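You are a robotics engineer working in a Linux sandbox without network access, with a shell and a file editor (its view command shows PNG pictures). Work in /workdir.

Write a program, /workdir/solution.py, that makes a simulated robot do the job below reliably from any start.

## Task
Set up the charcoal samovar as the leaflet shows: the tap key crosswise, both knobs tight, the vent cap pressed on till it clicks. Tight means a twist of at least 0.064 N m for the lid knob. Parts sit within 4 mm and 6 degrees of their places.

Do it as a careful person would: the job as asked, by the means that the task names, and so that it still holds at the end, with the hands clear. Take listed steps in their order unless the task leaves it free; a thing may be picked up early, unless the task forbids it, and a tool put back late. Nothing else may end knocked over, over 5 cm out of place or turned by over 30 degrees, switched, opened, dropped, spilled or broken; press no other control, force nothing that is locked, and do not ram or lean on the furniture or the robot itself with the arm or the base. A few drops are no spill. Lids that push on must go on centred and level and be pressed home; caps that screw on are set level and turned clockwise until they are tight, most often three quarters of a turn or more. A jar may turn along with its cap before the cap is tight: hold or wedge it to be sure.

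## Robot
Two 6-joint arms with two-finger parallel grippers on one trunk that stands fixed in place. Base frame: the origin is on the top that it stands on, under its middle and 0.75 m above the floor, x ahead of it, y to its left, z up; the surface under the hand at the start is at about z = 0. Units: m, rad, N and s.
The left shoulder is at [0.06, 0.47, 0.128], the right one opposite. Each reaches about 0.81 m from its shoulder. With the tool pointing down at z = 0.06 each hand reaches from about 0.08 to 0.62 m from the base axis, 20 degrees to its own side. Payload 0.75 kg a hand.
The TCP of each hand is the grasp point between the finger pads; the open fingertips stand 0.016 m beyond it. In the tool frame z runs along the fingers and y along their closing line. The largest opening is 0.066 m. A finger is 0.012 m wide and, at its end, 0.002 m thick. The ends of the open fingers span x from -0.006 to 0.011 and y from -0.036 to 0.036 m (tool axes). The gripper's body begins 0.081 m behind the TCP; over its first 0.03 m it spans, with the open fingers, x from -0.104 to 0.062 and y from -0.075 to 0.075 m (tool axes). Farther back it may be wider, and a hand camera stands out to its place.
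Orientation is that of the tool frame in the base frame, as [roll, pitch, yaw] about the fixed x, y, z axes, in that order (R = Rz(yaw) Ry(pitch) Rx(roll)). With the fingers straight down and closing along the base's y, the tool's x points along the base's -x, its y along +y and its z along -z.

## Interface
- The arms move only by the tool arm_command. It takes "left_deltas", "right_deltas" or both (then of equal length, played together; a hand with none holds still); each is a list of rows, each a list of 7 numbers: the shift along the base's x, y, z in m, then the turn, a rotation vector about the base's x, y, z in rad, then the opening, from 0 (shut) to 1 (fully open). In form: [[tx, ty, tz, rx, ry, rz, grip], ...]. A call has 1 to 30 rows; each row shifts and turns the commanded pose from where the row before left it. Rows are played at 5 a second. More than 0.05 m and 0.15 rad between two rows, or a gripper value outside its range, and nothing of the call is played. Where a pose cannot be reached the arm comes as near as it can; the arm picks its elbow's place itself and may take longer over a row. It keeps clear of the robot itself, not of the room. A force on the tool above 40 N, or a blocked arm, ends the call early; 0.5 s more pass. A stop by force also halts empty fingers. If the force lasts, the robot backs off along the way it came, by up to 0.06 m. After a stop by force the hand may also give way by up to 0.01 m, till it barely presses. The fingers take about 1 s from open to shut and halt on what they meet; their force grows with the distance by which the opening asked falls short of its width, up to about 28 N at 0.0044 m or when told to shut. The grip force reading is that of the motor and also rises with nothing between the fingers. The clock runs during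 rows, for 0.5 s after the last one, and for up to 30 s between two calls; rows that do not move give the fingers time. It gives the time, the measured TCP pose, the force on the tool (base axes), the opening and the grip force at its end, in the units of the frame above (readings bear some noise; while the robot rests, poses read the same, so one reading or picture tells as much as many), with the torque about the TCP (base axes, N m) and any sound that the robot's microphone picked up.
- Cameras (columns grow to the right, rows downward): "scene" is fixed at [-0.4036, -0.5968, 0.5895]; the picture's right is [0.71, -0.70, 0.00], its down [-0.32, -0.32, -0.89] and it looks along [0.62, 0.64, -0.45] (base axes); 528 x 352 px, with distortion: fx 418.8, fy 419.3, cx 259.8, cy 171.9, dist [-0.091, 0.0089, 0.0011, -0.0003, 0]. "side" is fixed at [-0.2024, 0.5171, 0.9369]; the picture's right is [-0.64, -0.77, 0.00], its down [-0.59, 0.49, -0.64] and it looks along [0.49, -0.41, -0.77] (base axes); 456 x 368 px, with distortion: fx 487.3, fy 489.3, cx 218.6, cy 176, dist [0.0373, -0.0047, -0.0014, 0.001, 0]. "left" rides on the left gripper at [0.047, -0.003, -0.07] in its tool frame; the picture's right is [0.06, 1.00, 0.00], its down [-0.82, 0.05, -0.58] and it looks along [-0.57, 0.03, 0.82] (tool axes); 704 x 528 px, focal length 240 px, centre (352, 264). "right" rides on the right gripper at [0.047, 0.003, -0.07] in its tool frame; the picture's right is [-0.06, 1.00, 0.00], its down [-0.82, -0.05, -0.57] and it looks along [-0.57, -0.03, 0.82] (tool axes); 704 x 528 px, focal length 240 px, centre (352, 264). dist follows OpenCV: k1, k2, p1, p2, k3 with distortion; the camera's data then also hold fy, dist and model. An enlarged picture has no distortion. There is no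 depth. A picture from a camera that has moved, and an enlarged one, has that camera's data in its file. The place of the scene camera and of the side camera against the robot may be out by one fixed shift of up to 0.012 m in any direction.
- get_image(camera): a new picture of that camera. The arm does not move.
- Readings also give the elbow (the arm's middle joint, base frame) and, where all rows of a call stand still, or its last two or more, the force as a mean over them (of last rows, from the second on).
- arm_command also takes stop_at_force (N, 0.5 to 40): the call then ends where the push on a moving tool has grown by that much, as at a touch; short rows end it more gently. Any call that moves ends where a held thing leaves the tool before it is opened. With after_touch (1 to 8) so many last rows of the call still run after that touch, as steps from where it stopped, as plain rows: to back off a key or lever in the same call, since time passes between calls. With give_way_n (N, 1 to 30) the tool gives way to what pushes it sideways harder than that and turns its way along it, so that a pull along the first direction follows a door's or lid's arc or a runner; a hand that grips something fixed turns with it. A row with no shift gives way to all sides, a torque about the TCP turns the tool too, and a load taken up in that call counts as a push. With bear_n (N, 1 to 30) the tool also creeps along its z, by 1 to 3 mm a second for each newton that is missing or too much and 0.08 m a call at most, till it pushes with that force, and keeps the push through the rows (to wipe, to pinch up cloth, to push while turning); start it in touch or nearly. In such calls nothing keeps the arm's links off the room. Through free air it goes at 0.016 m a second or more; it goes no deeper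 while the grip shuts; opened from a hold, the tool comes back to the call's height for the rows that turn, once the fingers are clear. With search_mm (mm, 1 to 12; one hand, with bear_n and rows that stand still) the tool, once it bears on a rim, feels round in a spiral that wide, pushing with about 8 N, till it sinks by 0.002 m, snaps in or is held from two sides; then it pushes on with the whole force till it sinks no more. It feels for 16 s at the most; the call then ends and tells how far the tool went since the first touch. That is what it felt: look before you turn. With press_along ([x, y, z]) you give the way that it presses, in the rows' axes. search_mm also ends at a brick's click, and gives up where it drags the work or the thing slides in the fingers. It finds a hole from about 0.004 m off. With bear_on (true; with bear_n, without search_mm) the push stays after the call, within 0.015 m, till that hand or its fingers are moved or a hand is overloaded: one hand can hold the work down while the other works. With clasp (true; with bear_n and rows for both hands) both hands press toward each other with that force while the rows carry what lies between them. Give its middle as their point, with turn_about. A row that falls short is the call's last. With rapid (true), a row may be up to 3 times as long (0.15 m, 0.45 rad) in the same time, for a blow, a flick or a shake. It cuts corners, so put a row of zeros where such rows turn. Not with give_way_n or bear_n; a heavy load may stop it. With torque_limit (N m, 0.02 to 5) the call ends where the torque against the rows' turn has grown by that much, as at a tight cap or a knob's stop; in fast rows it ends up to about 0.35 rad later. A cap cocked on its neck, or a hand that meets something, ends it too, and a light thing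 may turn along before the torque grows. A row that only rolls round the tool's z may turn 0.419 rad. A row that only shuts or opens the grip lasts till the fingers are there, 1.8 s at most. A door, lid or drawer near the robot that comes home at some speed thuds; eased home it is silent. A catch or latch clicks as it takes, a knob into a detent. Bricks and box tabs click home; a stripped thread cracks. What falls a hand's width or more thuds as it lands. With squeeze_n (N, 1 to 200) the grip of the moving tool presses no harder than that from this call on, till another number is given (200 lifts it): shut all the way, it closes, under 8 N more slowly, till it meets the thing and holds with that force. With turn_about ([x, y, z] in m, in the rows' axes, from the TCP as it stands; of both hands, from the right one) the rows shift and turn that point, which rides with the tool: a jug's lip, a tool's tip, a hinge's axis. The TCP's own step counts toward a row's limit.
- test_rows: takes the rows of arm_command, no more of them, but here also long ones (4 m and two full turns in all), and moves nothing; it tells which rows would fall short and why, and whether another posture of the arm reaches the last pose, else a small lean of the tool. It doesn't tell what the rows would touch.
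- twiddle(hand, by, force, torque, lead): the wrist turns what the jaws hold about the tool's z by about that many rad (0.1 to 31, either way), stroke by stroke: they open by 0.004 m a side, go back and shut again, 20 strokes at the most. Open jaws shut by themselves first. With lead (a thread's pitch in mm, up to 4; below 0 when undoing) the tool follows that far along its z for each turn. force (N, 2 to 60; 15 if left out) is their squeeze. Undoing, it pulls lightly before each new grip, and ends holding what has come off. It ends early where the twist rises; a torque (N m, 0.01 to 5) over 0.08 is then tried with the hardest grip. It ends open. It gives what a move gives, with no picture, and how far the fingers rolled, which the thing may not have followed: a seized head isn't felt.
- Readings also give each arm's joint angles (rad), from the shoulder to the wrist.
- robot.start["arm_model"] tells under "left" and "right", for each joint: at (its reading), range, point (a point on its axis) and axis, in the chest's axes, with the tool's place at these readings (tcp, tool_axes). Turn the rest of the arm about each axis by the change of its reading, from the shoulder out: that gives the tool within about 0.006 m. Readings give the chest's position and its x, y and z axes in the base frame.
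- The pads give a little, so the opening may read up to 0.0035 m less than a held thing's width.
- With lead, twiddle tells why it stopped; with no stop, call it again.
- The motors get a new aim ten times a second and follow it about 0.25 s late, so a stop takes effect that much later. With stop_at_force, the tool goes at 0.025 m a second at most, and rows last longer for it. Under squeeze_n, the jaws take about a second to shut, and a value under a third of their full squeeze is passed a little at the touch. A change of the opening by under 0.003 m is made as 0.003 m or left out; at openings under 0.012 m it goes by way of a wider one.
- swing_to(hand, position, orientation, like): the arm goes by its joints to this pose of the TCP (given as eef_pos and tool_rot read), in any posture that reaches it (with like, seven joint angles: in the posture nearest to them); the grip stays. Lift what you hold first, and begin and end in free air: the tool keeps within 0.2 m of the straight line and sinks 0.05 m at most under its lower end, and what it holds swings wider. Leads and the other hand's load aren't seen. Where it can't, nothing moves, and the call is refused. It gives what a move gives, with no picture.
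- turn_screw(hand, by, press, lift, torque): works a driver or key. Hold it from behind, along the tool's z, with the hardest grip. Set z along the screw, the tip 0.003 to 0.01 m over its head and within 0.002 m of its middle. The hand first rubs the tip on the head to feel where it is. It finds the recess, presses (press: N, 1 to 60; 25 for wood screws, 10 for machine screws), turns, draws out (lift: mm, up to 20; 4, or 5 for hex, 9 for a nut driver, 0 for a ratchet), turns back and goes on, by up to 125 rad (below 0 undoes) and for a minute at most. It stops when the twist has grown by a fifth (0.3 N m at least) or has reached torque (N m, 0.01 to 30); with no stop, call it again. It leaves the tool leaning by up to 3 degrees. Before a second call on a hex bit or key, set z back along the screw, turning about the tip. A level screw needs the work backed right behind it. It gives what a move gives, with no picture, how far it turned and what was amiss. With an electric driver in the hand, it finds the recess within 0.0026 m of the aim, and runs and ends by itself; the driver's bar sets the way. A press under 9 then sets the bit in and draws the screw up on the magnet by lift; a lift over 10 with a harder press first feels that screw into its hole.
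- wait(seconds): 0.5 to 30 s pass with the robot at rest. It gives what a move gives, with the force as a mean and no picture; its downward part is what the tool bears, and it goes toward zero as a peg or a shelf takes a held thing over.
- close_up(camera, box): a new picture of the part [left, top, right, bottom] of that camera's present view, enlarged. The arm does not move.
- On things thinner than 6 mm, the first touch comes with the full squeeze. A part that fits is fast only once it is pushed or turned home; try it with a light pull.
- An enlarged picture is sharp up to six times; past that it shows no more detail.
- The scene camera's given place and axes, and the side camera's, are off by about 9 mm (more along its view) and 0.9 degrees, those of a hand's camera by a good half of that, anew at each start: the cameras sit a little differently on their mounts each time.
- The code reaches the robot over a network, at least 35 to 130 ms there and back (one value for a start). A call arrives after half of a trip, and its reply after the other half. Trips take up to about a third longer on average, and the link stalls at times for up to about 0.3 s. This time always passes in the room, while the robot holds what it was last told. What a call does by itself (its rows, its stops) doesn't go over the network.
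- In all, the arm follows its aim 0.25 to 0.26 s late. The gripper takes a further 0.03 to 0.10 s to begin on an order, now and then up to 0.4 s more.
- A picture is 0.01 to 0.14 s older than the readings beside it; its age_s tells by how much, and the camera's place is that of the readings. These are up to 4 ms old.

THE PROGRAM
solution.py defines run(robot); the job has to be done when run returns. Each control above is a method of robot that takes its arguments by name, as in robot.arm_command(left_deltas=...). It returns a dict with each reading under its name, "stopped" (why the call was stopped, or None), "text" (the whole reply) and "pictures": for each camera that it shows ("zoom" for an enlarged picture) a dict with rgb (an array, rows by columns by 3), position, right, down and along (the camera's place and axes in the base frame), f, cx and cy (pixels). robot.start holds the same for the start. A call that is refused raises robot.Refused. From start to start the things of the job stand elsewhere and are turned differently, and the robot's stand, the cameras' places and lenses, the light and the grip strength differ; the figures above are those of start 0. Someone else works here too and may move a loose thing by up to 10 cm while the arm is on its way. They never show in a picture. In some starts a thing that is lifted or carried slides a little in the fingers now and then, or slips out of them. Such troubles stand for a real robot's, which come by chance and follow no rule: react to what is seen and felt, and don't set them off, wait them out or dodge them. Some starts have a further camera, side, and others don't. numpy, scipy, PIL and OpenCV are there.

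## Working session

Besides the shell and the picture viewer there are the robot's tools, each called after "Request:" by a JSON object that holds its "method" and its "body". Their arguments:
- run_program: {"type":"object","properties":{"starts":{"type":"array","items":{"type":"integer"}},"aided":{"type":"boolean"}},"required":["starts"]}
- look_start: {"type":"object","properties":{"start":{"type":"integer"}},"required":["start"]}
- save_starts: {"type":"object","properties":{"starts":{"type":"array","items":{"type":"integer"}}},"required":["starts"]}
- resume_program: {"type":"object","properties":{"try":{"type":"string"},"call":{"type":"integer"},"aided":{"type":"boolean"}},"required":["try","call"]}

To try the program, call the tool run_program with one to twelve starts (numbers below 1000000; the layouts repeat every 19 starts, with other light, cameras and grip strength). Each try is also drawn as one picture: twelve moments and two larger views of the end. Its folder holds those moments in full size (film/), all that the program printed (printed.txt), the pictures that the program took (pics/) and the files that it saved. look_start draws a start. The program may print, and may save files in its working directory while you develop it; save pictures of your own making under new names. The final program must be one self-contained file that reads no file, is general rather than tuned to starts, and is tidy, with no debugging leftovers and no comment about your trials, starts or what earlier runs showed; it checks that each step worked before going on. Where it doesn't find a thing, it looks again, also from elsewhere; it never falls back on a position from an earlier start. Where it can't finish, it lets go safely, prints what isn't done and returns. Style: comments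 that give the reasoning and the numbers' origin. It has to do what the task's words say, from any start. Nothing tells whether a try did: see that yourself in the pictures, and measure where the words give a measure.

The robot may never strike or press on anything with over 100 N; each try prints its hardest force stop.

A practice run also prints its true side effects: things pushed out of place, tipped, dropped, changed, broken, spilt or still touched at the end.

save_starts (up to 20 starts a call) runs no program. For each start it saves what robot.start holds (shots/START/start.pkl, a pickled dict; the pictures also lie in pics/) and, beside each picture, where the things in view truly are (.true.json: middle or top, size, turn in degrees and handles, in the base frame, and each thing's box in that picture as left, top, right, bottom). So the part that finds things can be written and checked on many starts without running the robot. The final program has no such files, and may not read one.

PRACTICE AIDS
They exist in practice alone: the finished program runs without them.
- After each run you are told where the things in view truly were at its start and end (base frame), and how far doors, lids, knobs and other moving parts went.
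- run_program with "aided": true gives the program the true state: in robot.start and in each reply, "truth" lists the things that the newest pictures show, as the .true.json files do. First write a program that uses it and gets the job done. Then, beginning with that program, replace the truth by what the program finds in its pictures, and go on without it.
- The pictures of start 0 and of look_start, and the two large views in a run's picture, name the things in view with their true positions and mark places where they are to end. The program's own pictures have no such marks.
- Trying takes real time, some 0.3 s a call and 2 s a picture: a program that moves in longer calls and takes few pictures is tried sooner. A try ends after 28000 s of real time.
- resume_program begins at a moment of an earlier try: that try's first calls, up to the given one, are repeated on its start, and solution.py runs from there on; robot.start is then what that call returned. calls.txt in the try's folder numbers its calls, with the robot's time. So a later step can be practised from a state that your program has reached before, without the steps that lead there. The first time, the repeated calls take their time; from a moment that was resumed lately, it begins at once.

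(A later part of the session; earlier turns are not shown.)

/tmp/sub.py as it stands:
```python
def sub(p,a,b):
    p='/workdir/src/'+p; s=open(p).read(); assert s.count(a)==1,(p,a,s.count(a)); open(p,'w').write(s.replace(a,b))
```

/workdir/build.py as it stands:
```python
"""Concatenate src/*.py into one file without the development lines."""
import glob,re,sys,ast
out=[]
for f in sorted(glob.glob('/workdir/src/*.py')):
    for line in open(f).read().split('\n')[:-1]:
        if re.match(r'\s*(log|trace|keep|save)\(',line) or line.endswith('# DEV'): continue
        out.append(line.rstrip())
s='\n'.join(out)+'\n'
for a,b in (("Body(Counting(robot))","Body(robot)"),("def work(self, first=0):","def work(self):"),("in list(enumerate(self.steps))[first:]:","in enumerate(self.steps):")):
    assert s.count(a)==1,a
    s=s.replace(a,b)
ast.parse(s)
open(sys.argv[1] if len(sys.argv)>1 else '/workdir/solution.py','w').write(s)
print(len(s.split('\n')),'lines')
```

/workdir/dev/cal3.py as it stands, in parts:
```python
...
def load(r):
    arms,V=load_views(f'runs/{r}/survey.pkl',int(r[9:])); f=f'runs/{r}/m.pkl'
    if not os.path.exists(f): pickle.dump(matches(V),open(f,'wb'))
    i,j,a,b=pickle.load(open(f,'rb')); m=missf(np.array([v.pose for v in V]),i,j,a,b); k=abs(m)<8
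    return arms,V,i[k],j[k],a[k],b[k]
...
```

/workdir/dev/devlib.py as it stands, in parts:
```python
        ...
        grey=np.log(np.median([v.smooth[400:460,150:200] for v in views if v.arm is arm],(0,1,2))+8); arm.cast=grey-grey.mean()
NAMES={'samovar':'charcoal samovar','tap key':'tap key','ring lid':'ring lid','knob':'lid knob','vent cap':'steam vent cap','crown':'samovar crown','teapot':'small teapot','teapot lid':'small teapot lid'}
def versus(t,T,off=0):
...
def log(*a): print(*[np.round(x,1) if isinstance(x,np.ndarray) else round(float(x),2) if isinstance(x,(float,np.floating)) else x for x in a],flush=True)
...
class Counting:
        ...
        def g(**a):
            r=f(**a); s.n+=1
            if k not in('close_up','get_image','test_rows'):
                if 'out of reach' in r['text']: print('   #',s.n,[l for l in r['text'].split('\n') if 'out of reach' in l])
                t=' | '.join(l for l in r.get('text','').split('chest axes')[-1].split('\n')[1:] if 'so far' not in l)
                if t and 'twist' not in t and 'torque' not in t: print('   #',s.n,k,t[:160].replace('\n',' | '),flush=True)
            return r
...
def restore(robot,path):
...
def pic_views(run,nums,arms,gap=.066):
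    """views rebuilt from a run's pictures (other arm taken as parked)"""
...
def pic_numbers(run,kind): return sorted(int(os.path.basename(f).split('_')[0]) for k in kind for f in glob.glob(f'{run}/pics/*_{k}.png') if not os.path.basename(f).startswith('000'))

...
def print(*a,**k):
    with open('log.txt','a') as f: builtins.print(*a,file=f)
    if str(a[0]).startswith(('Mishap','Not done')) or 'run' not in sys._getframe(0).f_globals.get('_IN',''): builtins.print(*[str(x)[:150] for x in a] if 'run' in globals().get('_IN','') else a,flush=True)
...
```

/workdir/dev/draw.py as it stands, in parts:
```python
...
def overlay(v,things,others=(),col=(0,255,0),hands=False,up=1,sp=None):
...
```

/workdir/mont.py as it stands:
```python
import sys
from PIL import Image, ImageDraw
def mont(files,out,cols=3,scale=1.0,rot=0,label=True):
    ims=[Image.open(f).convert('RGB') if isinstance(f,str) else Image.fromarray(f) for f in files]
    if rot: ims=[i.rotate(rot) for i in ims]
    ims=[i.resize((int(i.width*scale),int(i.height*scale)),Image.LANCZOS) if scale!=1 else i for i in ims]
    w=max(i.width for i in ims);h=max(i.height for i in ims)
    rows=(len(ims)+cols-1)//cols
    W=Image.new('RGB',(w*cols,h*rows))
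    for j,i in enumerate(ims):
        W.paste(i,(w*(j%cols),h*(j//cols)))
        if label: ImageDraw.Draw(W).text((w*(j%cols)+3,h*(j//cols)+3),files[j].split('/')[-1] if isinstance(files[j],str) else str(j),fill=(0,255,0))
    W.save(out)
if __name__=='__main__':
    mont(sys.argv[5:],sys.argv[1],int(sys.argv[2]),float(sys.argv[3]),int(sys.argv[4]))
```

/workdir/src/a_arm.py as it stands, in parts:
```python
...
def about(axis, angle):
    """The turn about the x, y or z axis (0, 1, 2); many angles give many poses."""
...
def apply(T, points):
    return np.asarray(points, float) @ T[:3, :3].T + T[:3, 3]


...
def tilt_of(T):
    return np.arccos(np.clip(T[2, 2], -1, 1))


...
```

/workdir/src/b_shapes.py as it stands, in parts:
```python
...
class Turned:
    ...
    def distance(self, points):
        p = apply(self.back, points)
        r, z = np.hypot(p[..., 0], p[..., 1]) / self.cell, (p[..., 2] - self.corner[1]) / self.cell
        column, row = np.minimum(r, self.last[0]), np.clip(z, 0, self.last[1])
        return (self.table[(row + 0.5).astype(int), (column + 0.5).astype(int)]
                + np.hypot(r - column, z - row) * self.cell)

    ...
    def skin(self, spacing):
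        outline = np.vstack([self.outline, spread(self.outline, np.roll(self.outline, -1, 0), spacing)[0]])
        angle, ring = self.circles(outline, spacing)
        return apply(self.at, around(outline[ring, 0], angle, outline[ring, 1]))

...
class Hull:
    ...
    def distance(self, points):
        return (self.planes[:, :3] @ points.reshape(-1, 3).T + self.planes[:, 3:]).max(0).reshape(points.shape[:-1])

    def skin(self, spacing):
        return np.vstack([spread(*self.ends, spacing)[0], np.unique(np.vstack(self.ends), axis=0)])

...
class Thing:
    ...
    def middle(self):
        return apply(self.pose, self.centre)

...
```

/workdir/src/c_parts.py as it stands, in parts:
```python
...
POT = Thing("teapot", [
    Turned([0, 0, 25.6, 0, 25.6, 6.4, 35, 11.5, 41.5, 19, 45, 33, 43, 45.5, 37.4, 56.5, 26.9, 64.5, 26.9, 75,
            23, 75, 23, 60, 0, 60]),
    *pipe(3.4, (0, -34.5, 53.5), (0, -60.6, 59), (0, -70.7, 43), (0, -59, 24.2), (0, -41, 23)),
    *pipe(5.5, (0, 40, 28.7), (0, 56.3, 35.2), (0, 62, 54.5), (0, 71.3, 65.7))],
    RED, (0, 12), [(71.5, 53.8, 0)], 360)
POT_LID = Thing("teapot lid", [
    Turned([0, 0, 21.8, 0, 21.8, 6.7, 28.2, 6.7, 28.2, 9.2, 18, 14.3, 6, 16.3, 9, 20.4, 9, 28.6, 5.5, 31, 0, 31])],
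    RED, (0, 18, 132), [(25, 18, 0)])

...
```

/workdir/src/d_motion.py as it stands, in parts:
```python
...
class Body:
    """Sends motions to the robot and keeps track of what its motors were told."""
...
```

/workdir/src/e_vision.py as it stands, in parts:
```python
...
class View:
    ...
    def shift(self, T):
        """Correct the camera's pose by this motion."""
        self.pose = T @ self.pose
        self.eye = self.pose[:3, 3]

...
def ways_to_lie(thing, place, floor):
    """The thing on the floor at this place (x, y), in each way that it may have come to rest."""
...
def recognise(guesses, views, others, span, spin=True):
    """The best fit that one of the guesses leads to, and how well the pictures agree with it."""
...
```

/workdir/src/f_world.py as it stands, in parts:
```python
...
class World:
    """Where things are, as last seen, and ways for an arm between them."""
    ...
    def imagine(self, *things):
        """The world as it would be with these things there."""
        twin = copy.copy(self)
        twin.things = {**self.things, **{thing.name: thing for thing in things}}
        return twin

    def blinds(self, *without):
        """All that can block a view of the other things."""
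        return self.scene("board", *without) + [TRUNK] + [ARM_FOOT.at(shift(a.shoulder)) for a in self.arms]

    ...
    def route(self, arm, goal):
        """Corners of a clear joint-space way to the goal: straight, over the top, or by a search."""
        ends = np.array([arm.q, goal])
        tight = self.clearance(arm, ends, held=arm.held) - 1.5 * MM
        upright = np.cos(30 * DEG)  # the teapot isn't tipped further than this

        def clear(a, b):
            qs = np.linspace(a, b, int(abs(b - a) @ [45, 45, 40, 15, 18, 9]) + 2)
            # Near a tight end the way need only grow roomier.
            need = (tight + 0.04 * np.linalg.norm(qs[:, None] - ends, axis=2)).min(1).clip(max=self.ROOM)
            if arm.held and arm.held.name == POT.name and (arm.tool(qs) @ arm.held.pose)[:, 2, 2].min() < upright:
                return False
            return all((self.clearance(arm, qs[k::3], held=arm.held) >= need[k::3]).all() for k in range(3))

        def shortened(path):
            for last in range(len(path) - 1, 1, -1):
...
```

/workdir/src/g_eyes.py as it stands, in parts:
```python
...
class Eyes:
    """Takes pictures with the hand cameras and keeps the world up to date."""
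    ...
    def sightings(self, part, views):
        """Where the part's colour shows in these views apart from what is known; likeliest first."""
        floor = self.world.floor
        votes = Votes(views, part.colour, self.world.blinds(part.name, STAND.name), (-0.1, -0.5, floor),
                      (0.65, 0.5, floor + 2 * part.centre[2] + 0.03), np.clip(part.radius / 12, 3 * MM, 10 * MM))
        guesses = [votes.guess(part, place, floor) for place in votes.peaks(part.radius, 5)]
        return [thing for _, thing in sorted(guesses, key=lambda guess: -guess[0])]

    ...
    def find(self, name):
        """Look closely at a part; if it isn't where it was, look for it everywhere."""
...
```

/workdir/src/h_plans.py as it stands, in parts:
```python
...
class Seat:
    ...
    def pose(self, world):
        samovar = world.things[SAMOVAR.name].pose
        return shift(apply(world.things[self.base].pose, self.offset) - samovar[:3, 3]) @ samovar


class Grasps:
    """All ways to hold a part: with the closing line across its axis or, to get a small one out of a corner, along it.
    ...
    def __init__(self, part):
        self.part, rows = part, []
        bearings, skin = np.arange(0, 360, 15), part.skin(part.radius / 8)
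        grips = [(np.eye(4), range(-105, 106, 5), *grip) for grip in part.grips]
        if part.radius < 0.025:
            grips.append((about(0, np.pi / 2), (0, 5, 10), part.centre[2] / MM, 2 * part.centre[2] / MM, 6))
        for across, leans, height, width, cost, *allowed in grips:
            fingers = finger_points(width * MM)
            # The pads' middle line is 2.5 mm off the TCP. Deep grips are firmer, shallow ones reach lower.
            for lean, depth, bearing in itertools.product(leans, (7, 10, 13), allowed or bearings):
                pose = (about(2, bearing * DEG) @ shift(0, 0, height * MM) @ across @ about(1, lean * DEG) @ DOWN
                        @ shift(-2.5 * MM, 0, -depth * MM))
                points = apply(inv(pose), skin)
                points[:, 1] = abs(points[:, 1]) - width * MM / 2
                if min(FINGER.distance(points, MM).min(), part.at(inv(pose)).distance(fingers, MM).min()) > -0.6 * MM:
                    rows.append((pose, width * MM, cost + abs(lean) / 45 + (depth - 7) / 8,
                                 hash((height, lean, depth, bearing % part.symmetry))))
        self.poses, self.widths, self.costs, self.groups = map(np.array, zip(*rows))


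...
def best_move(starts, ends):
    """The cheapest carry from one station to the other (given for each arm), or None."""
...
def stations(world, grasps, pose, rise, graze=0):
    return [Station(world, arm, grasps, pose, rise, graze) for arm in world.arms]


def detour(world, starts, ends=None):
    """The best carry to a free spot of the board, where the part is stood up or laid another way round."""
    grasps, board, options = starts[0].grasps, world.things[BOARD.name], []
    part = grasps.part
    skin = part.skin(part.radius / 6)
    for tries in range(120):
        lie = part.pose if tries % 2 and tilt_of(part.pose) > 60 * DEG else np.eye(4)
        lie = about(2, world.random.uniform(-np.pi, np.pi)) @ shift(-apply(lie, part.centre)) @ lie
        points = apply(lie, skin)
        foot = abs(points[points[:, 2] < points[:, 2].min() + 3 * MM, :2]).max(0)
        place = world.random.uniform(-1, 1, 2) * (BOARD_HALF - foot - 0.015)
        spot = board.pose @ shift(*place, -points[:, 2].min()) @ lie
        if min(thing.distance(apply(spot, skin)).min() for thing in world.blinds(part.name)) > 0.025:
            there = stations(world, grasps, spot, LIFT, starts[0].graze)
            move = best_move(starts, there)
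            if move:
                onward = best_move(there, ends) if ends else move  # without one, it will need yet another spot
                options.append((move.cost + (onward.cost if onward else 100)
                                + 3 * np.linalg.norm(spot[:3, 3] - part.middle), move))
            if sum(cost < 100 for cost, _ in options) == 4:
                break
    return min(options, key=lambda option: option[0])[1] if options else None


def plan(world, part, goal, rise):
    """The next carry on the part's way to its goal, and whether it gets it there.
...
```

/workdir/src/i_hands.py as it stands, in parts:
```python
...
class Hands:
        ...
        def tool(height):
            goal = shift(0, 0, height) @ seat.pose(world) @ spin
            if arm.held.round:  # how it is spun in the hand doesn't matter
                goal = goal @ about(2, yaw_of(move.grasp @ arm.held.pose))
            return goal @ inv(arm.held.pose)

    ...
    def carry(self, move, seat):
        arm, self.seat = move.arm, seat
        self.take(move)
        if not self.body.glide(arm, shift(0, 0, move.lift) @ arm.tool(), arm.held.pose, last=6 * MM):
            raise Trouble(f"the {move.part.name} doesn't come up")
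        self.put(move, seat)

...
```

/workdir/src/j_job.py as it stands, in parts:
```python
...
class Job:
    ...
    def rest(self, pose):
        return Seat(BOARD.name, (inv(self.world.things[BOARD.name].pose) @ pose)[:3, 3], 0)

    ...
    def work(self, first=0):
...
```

```bash
cd /workdir; cat > /tmp/e2.py <<'EOF'
import sys; sys.path.insert(0,'/tmp')
from sub import sub
sub('c_parts.py','RED, (0, 12), [(71.5, 53.8, 0)], 360)','RED, (0, 12, 80, 105, 180), [(71.5, 53.8, 0), (3, 51.2, 6)], 360)')
sub('c_parts.py','RED, (0, 18, 132), [(25, 18, 0)])','RED, (0, 18, 132), [(25, 18, 0), (8, 56.4, 6)])')
sub('h_plans.py','''    skin = part.skin(part.radius / 6)
    for tries in range(120):
        lie = part.pose if tries % 2 and tilt_of(part.pose) > 60 * DEG else np.eye(4)
''','''    skin, tilt = part.skin(part.radius / 6), tilt_of(part.pose)
    for tries in range(120):
        # One that is upside down can only be laid on its side at first.
        lie = about(1, np.pi / 2) if tilt > 150 * DEG else part.pose if tries % 2 and tilt > 60 * DEG else np.eye(4)
''')
sub('f_world.py','''        upright = np.cos(30 * DEG)  # the teapot isn't tipped further than this

        def clear(a, b):
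''','''
        def tipped(qs):
            return np.arccos((arm.tool(qs) @ arm.held.pose)[:, 2, 2].min().clip(-1, 1))

        def clear(a, b):
''')
sub('f_world.py','''arm.held.name == POT.name and (arm.tool(qs) @ arm.held.pose)[:, 2, 2].min() < upright:
                return False
''','''arm.held.name == POT.name and tipped(qs) > tipped(ends) + 30 * DEG:
                return False  # a teapot is carried about upright
''')
EOF
python3 /tmp/e2.py; (timeout 500 python3 /tmp/t31.py potlid:132 pot:99 pot:180 > /tmp/o1.txt 2>&1 &) ; timeout 500 python3 /tmp/t31.py crown:180 knob:180 cap:90 > /tmp/o2.txt 2>&1; sleep 5; cat /tmp/o1.txt /tmp/o2.txt
```

```text
potlid:132 190 [ 143. -275.   25.] 3s teapo right w18 c4.6 lean75 ->tilt0 FINAL
potlid:132 190 [ 166. -277.   25.] 4s teapo right w56 c11.2 lean85 ->tilt0 FINAL
potlid:132 207 [ 156. -205.   18.] 3s teapo left w56 c10.4 lean85 ->tilt0 FINAL
potlid:132 207 [ 239. -154.   26.] 2s teapo right w18 c4.5 lean80 ->tilt0 FINAL
potlid:132 208 [ 127. -249.   25.] 4s teapo right w56 c10.6 lean90 ->tilt0 FINAL
potlid:132 208 [ 213. -308.   25.] 4s teapo right w56 c10.8 lean90 ->tilt0 FINAL
pot:99 190 [ 368. -308.   52.] 3s teapo right w54 c4.1 lean50 ->tilt0 FINAL
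pot:99 190 [ 333. -233.   52.] 13s TROUBLE no grasp takes the teapot to its place
pot:99 207 [ 324. -185.   53.] 2s teapo right w54 c4.3 lean55 ->tilt0 FINAL
pot:99 207 [ 303. -183.   54.] 2s teapo left w54 c3.5 lean30 ->tilt0 FINAL
pot:99 208 [ 384. -302.   52.] 2s teapo right w54 c4.5 lean65 ->tilt0 FINAL
pot:99 208 [ 467. -251.   44.] 2s teapo right w54 c3.6 lean35 ->tilt0 FINAL
pot:180 190 [ 368. -308.   45.] 3s TROUBLE no grasp takes the teapot to its place
pot:180 190 [ 333. -233.   45.] 3s TROUBLE no grasp takes the teapot to its place
pot:180 207 [ 324. -185.   47.] 3s TROUBLE no grasp takes the teapot to its place
pot:180 207 [ 303. -183.   47.] 3s TROUBLE no grasp takes the teapot to its place
pot:180 208 [ 384. -302.   46.] 3s TROUBLE no grasp takes the teapot to its place
pot:180 208 [ 467. -251.   38.] 3s TROUBLE no grasp takes the teapot to its place
crown:180 190 [210. 197.  27.] 8s TROUBLE no grasp takes the crown to its place
crown:180 190 [175. 273.  27.] 8s TROUBLE no grasp takes the crown to its place
crown:180 207 [216. 351.  29.] 8s TROUBLE no grasp takes the crown to its place
crown:180 207 [196. 353.  29.] 7s TROUBLE no grasp takes the crown to its place
crown:180 208 [142. 234.  28.] 9s TROUBLE no grasp takes the crown to its place
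crown:180 208 [166. 227.  28.] 9s TROUBLE no grasp takes the crown to its place
knob:180 190 [ 233. -276.   24.] 12s TROUBLE no grasp takes the first knob to its place
knob:180 190 [ 198. -201.   24.] 13s TROUBLE no grasp takes the first knob to its place
knob:180 207 [296. -91.  26.] 16s TROUBLE no grasp takes the first knob to its place
knob:180 207 [ 264. -123.   26.] 16s TROUBLE no grasp takes the first knob to its place
knob:180 208 [ 262. -156.   24.] 16s TROUBLE no grasp takes the first knob to its place
knob:180 208 [ 203. -213.   24.] 14s TROUBLE no grasp takes the first knob to its place
cap:90 190 [129.  54.  16.] 17s vent  right w17 c5.7 lean75 ->tilt0 FINAL
cap:90 190 [ 94. 130.   8.] 4s vent  left w17 c4.0 lean40 ->tilt0 FINAL
cap:90 207 [159.  64.  10.] 12s vent  left w17 c5.4 lean55 ->tilt0 FINAL
cap:90 207 [138.  66.  10.] 6s vent  left w17 c4.0 lean40 ->tilt0 FINAL
cap:90 208 [ 200. -160.   16.] 7s vent  right w17 c4.0 lean40 ->tilt0 FINAL
cap:90 208 [ 141. -217.   16.] 11s vent  right w17 c4.2 lean65 ->tilt0 FINAL
```

```bash
cd /workdir; cat > /tmp/e3.py <<'EOF'
import sys; sys.path.insert(0,'/tmp')
from sub import sub
sub('h_plans.py','''        grips = [(np.eye(4), range(-105, 106, 5), *grip) for grip in part.grips]
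''','''        most = 175 if tilt_of(part.pose) > 110 * DEG else 105  # one that has toppled over offers its underside
        grips = [(np.eye(4), range(-most, most + 1, 5), *grip) for grip in part.grips]
''')
EOF
python3 /tmp/e3.py; (timeout 500 python3 /tmp/t31.py potlid:132 pot:180 > /tmp/o1.txt 2>&1 &) ; timeout 500 python3 /tmp/t31.py crown:180 knob:180 > /tmp/o2.txt 2>&1; sleep 5; cat /tmp/o1.txt /tmp/o2.txt
```

```text
potlid:132 190 [ 143. -275.   25.] 4s teapo right w18 c4.6 lean75 ->tilt0 FINAL
potlid:132 190 [ 166. -277.   25.] 7s teapo right w56 c11.2 lean85 ->tilt0 FINAL
potlid:132 207 [ 156. -205.   18.] 4s teapo left w56 c10.4 lean85 ->tilt0 FINAL
potlid:132 207 [ 239. -154.   26.] 3s teapo right w18 c4.5 lean80 ->tilt0 FINAL
potlid:132 208 [ 127. -249.   25.] 4s teapo right w56 c10.6 lean90 ->tilt0 FINAL
potlid:132 208 [ 213. -308.   25.] 5s teapo right w56 c10.8 lean90 ->tilt0 FINAL
pot:180 190 [ 368. -308.   45.] 21s teapo right w51 c13.2 lean170 ->tilt90 | teapo right w54 c3.8 lean40 ->tilt0 FINAL
pot:180 190 [ 333. -233.   45.] 93s teapo right w18 c1.7 lean0 ->tilt0 | teapo right w18 c2.7 lean30 ->tilt0 | teapo left w18 c1.7 lean0 ->tilt0 | teapo left w18 c2.9 lean30 ->tilt0
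pot:180 207 [ 324. -185.   47.] 22s teapo right w51 c13.1 lean170 ->tilt90 | teapo left w54 c5.2 lean60 ->tilt0 FINAL
pot:180 207 [ 303. -183.   47.] 24s teapo right w51 c13.3 lean170 ->tilt90 | teapo left w54 c4.2 lean50 ->tilt0 FINAL
pot:180 208 [ 384. -302.   46.] 21s teapo right w51 c13.2 lean170 ->tilt90 | teapo right w54 c3.8 lean40 ->tilt0 FINAL
pot:180 208 [ 467. -251.   38.] 26s teapo right w51 c13.1 lean170 ->tilt90 | teapo right w54 c4.3 lean55 ->tilt0 FINAL
crown:180 190 [210. 197.  27.] 14s crown left w55 c5.3 lean120 ->tilt90 | crown left w55 c5.1 lean85 ->tilt0 FINAL
crown:180 190 [175. 273.  27.] 18s crown left w55 c5.3 lean120 ->tilt90 | crown left w55 c5.1 lean85 ->tilt0 FINAL
crown:180 207 [216. 351.  29.] 19s crown left w55 c5.5 lean120 ->tilt90 | crown left w55 c5.1 lean85 ->tilt0 FINAL
crown:180 207 [196. 353.  29.] 16s crown left w55 c5.7 lean130 ->tilt90 | crown left w55 c5.1 lean85 ->tilt0 FINAL
crown:180 208 [142. 234.  28.] 14s crown left w55 c5.3 lean120 ->tilt90 | crown left w55 c5.1 lean85 ->tilt0 FINAL
crown:180 208 [166. 227.  28.] 23s crown left w55 c5.3 lean120 ->tilt90 | crown left w55 c5.1 lean85 ->tilt0 FINAL
knob:180 190 [ 233. -276.   24.] 52s first right w25 c5.7 lean130 ->tilt90 | first right w25 c3.0 lean35 ->tilt0 FINAL
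knob:180 190 [ 198. -201.   24.] 30s first left w25 c6.5 lean125 ->tilt90 | first left w25 c3.9 lean45 ->tilt0 FINAL
knob:180 207 [296. -91.  26.] 33s first right w16 c9.4 lean125 ->tilt90 | first right w25 c3.9 lean95 ->tilt0 FINAL
knob:180 207 [ 264. -123.   26.] 30s first right w25 c5.6 lean125 ->tilt90 | first right w25 c3.9 lean90 ->tilt0 FINAL
knob:180 208 [ 262. -156.   24.] 26s first right w25 c5.6 lean130 ->tilt90 | first right w25 c2.6 lean35 ->tilt0 FINAL
knob:180 208 [ 203. -213.   24.] 29s first right w25 c5.6 lean125 ->tilt90 | first right w25 c2.8 lean40 ->tilt0 FINAL
```

```bash
cd /workdir; ls runs/050_start191/pics/*.png | sed 's/.*\///' | sort -n | awk -F_ '$1>1540 && $1<1760' | tr '\n' ' '; cat dev/draw.py | head -30
```

```text
1543_zoom.png 1546_zoom.png 1550_zoom.png 1553_zoom.png 1556_zoom.png 1559_left.png 1564_right.png 1567_zoom.png 1570_zoom.png 1573_zoom.png 1578_left.png 1581_left.png 1584_left.png 1587_left.png 1590_left.png 1593_left.png 1596_left.png 1599_left.png 1602_left.png 1605_left.png 1608_left.png 1611_left.png 1614_left.png 1617_left.png 1622_right.png 1625_right.png 1628_right.png 1631_right.png 1634_right.png 1637_right.png 1640_right.png 1644_right.png 1647_right.png 1650_right.png 1653_right.png 1656_right.png 1659_right.png 1662_right.png 1665_zoom.png 1668_zoom.png 1671_zoom.png 1674_zoom.png 1677_zoom.png 1680_zoom.png 1683_zoom.png 1686_zoom.png 1691_zoom.png 1696_left.png 1699_left.png 1702_left.png 1705_left.png 1708_left.png 1711_left.png 1714_left.png 1717_left.png 1720_left.png 1723_left.png 1726_left.png 1729_left.png 1732_left.png 1736_left.png 1741_right.png 1744_right.png 1747_right.png 1750_right.png 1753_right.png 1756_right.png 1759_right.png from devlib import *
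sys.path.insert(0,'/workdir')
from mont import mont
def overlay(v,things,others=(),col=(0,255,0),hands=False,up=1,sp=None):
    im=v.rgb.copy()
    if up!=1: im=cv2.resize(im,None,fx=up,fy=up,interpolation=cv2.INTER_CUBIC)
    for t in things:
        eye=apply(inv(t.pose),v.eye); sc=v.project(t.middle)[1]*up
        P=apply(t.pose,np.vstack([s.edges(eye,sp or min(9/sc,.005))[0] for s in t.solids])); P=P[v.sees(P,[*things,*others])]
        for u in (v.project(P)[0]+.5)*up-.5: cv2.circle(im,tuple(np.rint(u*16).astype(int)),14,col,-1,cv2.LINE_AA,4)
    if hands:
        for t in v.arms:
            P=apply(t.pose,t.skin(.002)); u,s=v.project(P)
            for u in (u[v.shows(u)&(s<v.focal/.01)]+.5)*up-.5: cv2.circle(im,tuple(np.rint(u*16).astype(int)),14,(255,0,255),-1,cv2.LINE_AA,4)
    return im
def side(v,t,ra,rb,res=.1,grid=5,over=True):
    """rectify on the plane through the thing's axis that faces the camera (mm)"""
    e=apply(inv(t.pose),v.eye); a=unit(np.array([-e[1],e[0],0]))
    u=np.arange(ra[0],ra[1],res); w=np.arange(rb[1],rb[0],-res)
    P=apply(t.pose,(u[None,:,None]*a+w[:,None,None]*UP)*MM); im=cv2.remap(v.rgb,v.project(P)[0].astype(np.float32),None,cv2.INTER_CUBIC)
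    ov=im.copy()
    for g in np.arange(np.ceil(ra[0]/grid),ra[1]/grid)*grid:
        k=int(round((g-ra[0])/res)); cv2.line(ov,(k,0),(k,len(w)),(0,255,255),1); cv2.putText(im,'%d'%g,(k+1,10),0,.35,(0,255,0))
    for g in np.arange(np.ceil(rb[0]/grid),rb[1]/grid)*grid:
        k=int(round((rb[1]-g)/res)); cv2.line(ov,(0,k),(len(u),k),(0,255,255),1); cv2.putText(im,'%d'%g,(1,k-1),0,.35,(0,255,0))
    return cv2.addWeighted(im,.75,ov,.25,0)
def plane(v,pose,a,bb,ra,rb,res=.2,grid=10):
    u=np.arange(ra[0],ra[1],res); w=np.arange(rb[1],rb[0],-res)
    P=apply(pose,(u[None,:,None]*np.array(a)+w[:,None,None]*np.array(bb))*MM); im=cv2.remap(v.rgb,v.project(P)[0].astype(np.float32),None,cv2.INTER_CUBIC); ov=im.copy()
    for g in np.arange(np.ceil(ra[0]/grid),ra[1]/grid)*grid:
```

```bash
cd /workdir; cat > /tmp/t32.py <<'EOF'
import sys; sys.path.insert(0,'/workdir/dev')
from draw import *
import os; os.chdir('/tmp')
class Rb: Refused=Exception
run_='/workdir/runs/050_start191'
b,w,extra=restore(Rb,run_+'/s10.state'); e=Eyes(b,w)
nums=[n for n in pic_numbers(run_,['left','right']) if 1577<n<1663]
views=pic_views(run_,nums,b.arms)
gs=e.sightings(w.things['teapot'],views); print([( (g.middle*1e3).round(),round(tilt_of(g.pose)/DEG)) for g in gs])
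guess=gs[0]; views=pic_views(run_,[1665,1668,1671],b.arms)
t0=time.time(); span=0.012+0.2*guess.radius
ground=max(w.floor+0.005,apply(guess.pose,guess.skin(0.005))[:,2].min()-0.004)
guesses=[guess,*ways_to_lie(guess,guess.middle[:2],ground)]; print(len(guesses))
thing,merit=recognise(guesses,views,w.blinds(guess.name),(span,span,0.007)); print(thing.middle*1e3,tilt_of(thing.pose)/DEG,merit,time.time()-t0)
mont([overlay(v,[thing]) for v in views],'/workdir/v/a.png',3,.7)
w2=w.imagine(thing); seat=SEATS['teapot']
for a in b.arms: a.q=Eyes.REST*a.mirror
mv,final=plan(w2,thing,seat.pose(w2),seat.rise); print(mv.arm.name,mv.cost,final,np.arccos(-mv.grasp[2,2])/DEG)
EOF
python3 /tmp/t32.py
```

```text
[(array([ 205., -367.,   47.]), 105), (array([ -73., -195.,   38.]), 180), (array([ 529., -228.,   38.]), 180), (array([-73., 182.,  43.]), 105)]
118
[ 203.67 -361.11   43.21] 85.35011981833033 0.2948476173456592 3.185791492462158
right 4.487707137250419 True 65.0
```

View /workdir/v/a.png

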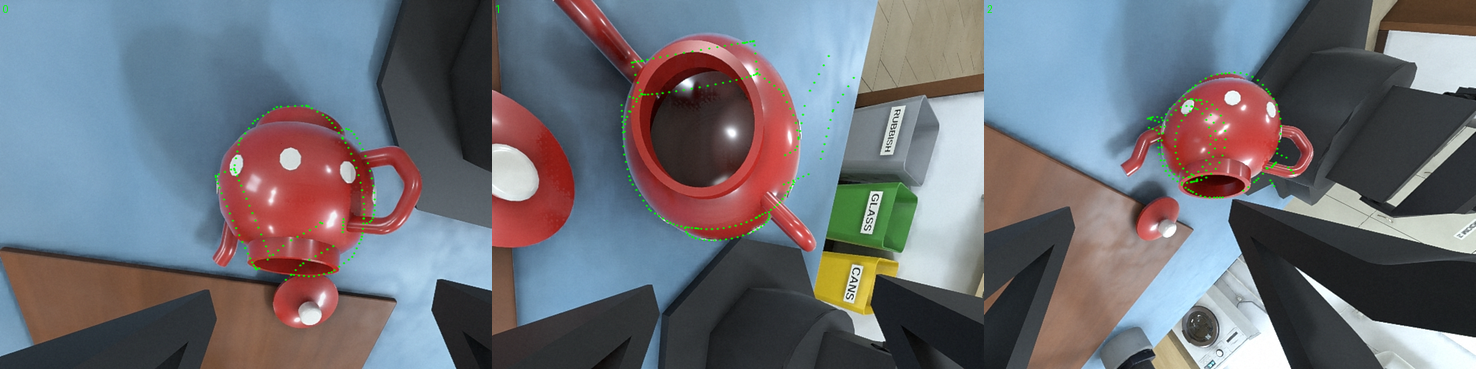

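```bash
cd /workdir; sed -i 's/RED, (0, 12, 80, 105, 180)/RED, (0, 12, 52, 76, 100, 120, 180)/' src/c_parts.py; python3 /tmp/t32.py
```

```text
[(array([ 205., -367.,   44.]), 52), (array([ -73., -195.,   38.]), 180), (array([ 529., -228.,   44.]), 100), (array([-73., 176.,  42.]), 120)]
190
[ 203.57 -360.67   44.24] 51.151810795626716 0.6220410426520288 4.167551040649414
right 3.427883751226431 True 29.99999999999999
```

View /workdir/v/a.png

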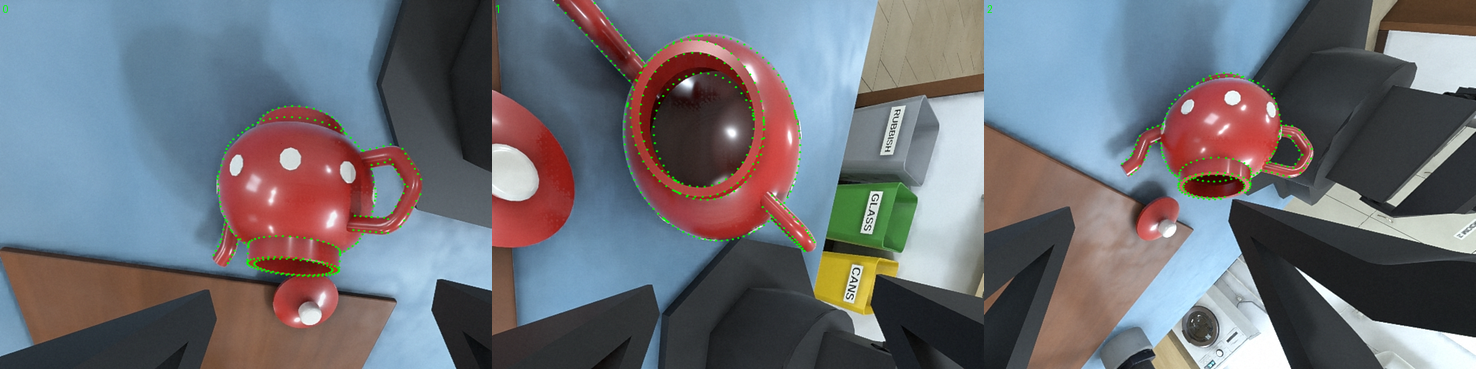

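```bash
cd /workdir; python3 - <<'EOF'
import pickle
for s in (0,6,1,3):
    d=pickle.load(open(f'shots/{s}/start.pkl','rb')); print(s,d['left_eef_pos'],d['right_eef_pos'],[k for k in d])
EOF
```

```text
0 [0.2788, 0.082, 0.295] [0.3018, -0.186, 0.2952] ['stopped', 'text', 'time_s', 'left_eef_pos', 'left_tool_rot', 'left_contact_force', 'left_ft_torque', 'left_finger_gap', 'left_grasp_force', 'left_joint angles', 'left_elbow', 'right_eef_pos', 'right_tool_rot', 'right_contact_force', 'right_ft_torque', 'right_finger_gap', 'right_grasp_force', 'right_joint angles', 'right_elbow', 'chest position', 'chest axes', 'pictures', 'arm_model']
6 [0.2888, 0.2054, 0.2959] [0.2747, -0.0945, 0.3194] ['stopped', 'text', 'time_s', 'left_eef_pos', 'left_tool_rot', 'left_contact_force', 'left_ft_torque', 'left_finger_gap', 'left_grasp_force', 'left_joint angles', 'left_elbow', 'right_eef_pos', 'right_tool_rot', 'right_contact_force', 'right_ft_torque', 'right_finger_gap', 'right_grasp_force', 'right_joint angles', 'right_elbow', 'chest position', 'chest axes', 'pictures', 'arm_model']
1 [0.2601, 0.1287, 0.2951] [0.266, -0.1157, 0.2956] ['stopped', 'text', 'time_s', 'left_eef_pos', 'left_tool_rot', 'left_contact_force', 'left_ft_torque', 'left_finger_gap', 'left_grasp_force', 'left_joint angles', 'left_elbow', 'right_eef_pos', 'right_tool_rot', 'right_contact_force', 'right_ft_torque', 'right_finger_gap', 'right_grasp_force', 'right_joint angles', 'right_elbow', 'chest position', 'chest axes', 'pictures', 'arm_model']
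3 [0.2796, 0.0789, 0.2941] [0.2677, -0.1122, 0.2945] ['stopped', 'text', 'time_s', 'left_eef_pos', 'left_tool_rot', 'left_contact_force', 'left_ft_torque', 'left_finger_gap', 'left_grasp_force', 'left_joint angles', 'left_elbow', 'right_eef_pos', 'right_tool_rot', 'right_contact_force', 'right_ft_torque', 'right_finger_gap', 'right_grasp_force', 'right_joint angles', 'right_elbow', 'chest position', 'chest axes', 'pictures', 'arm_model']
```

Request:
{"method": "save_starts", "body": {"starts": [304,310]}}

```text
shots/304: start.pkl, pics/000_scene.true.json, pics/000_right.true.json, pics/000_left.true.json, pics/000_side.true.json
shots/310: start.pkl, pics/000_scene.true.json, pics/000_right.true.json, pics/000_left.true.json, pics/000_side.true.json
```

```bash
cd /workdir; cat > dev/scen.py <<'EOF'
from devlib import *
def lay(j,name,tilt):
    """practice: lay a part down at this tilt on a free spot of the board"""
    w=j.world; part=j.eyes.find(name); grasps=Grasps(part); starts=stations(w,grasps,part.pose,LIFT); skin=part.skin(part.radius/8); board=w.things['board']; opts=[]
    for _ in range(400):
        lie=about(2,w.random.uniform(-3.2,3.2))@about(1,tilt*DEG)@shift(-part.centre)
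        spot=board.pose@shift(*(w.random.uniform(-1,1,2)*(BOARD_HALF-.06)),-apply(lie,skin)[:,2].min())@lie
        if min(t.distance(apply(spot,skin)).min() for t in w.blinds(name))>.03:
            mv=best_move(starts,stations(w,grasps,spot,LIFT))
            if mv: opts.append(mv)
            if len(opts)==3: break
    mv=min(opts,key=lambda m:m.cost); log('LAY',name,tilt,mv.goal[:3,3]*1e3,mv.arm.name,mv.cost)
    j.hands.carry(mv,j.rest(mv.goal))
def scenario(robot,which):
    b=Body(Counting(robot)); j=Job(b,World(b.arms)); S=j.steps
    def L(n,t): return (f'lay {n}',lambda name:lay(j,name,t),n)
    j.steps=[S[0],S[2],S[8],L('crown',85),S[9],L('teapot',52 if which else 100),S[10],L('teapot lid',132),S[11]]
    if which==0: j.steps.insert(4,L('crown',180))
    j.work()
EOF
cat > solution.py <<'EOF'
import sys; sys.path.insert(0,'/workdir/dev')
import devlib, scen, pickle, numpy as np
def run(robot):
    devlib._IN='run'
    for k,s in enumerate((304,310)):
        d=pickle.load(open(f'/workdir/shots/{s}/start.pkl','rb'))
        if np.allclose(d['left_eef_pos']+d['right_eef_pos'],list(robot.start['left_eef_pos'])+list(robot.start['right_eef_pos']),atol=1.5e-3):
            return scen.scenario(robot,k)
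    devlib.run(robot)
EOF
python3 -c "
import solution"; python3 build.py /tmp/sol_v2.py
```

```text
2142 lines
```

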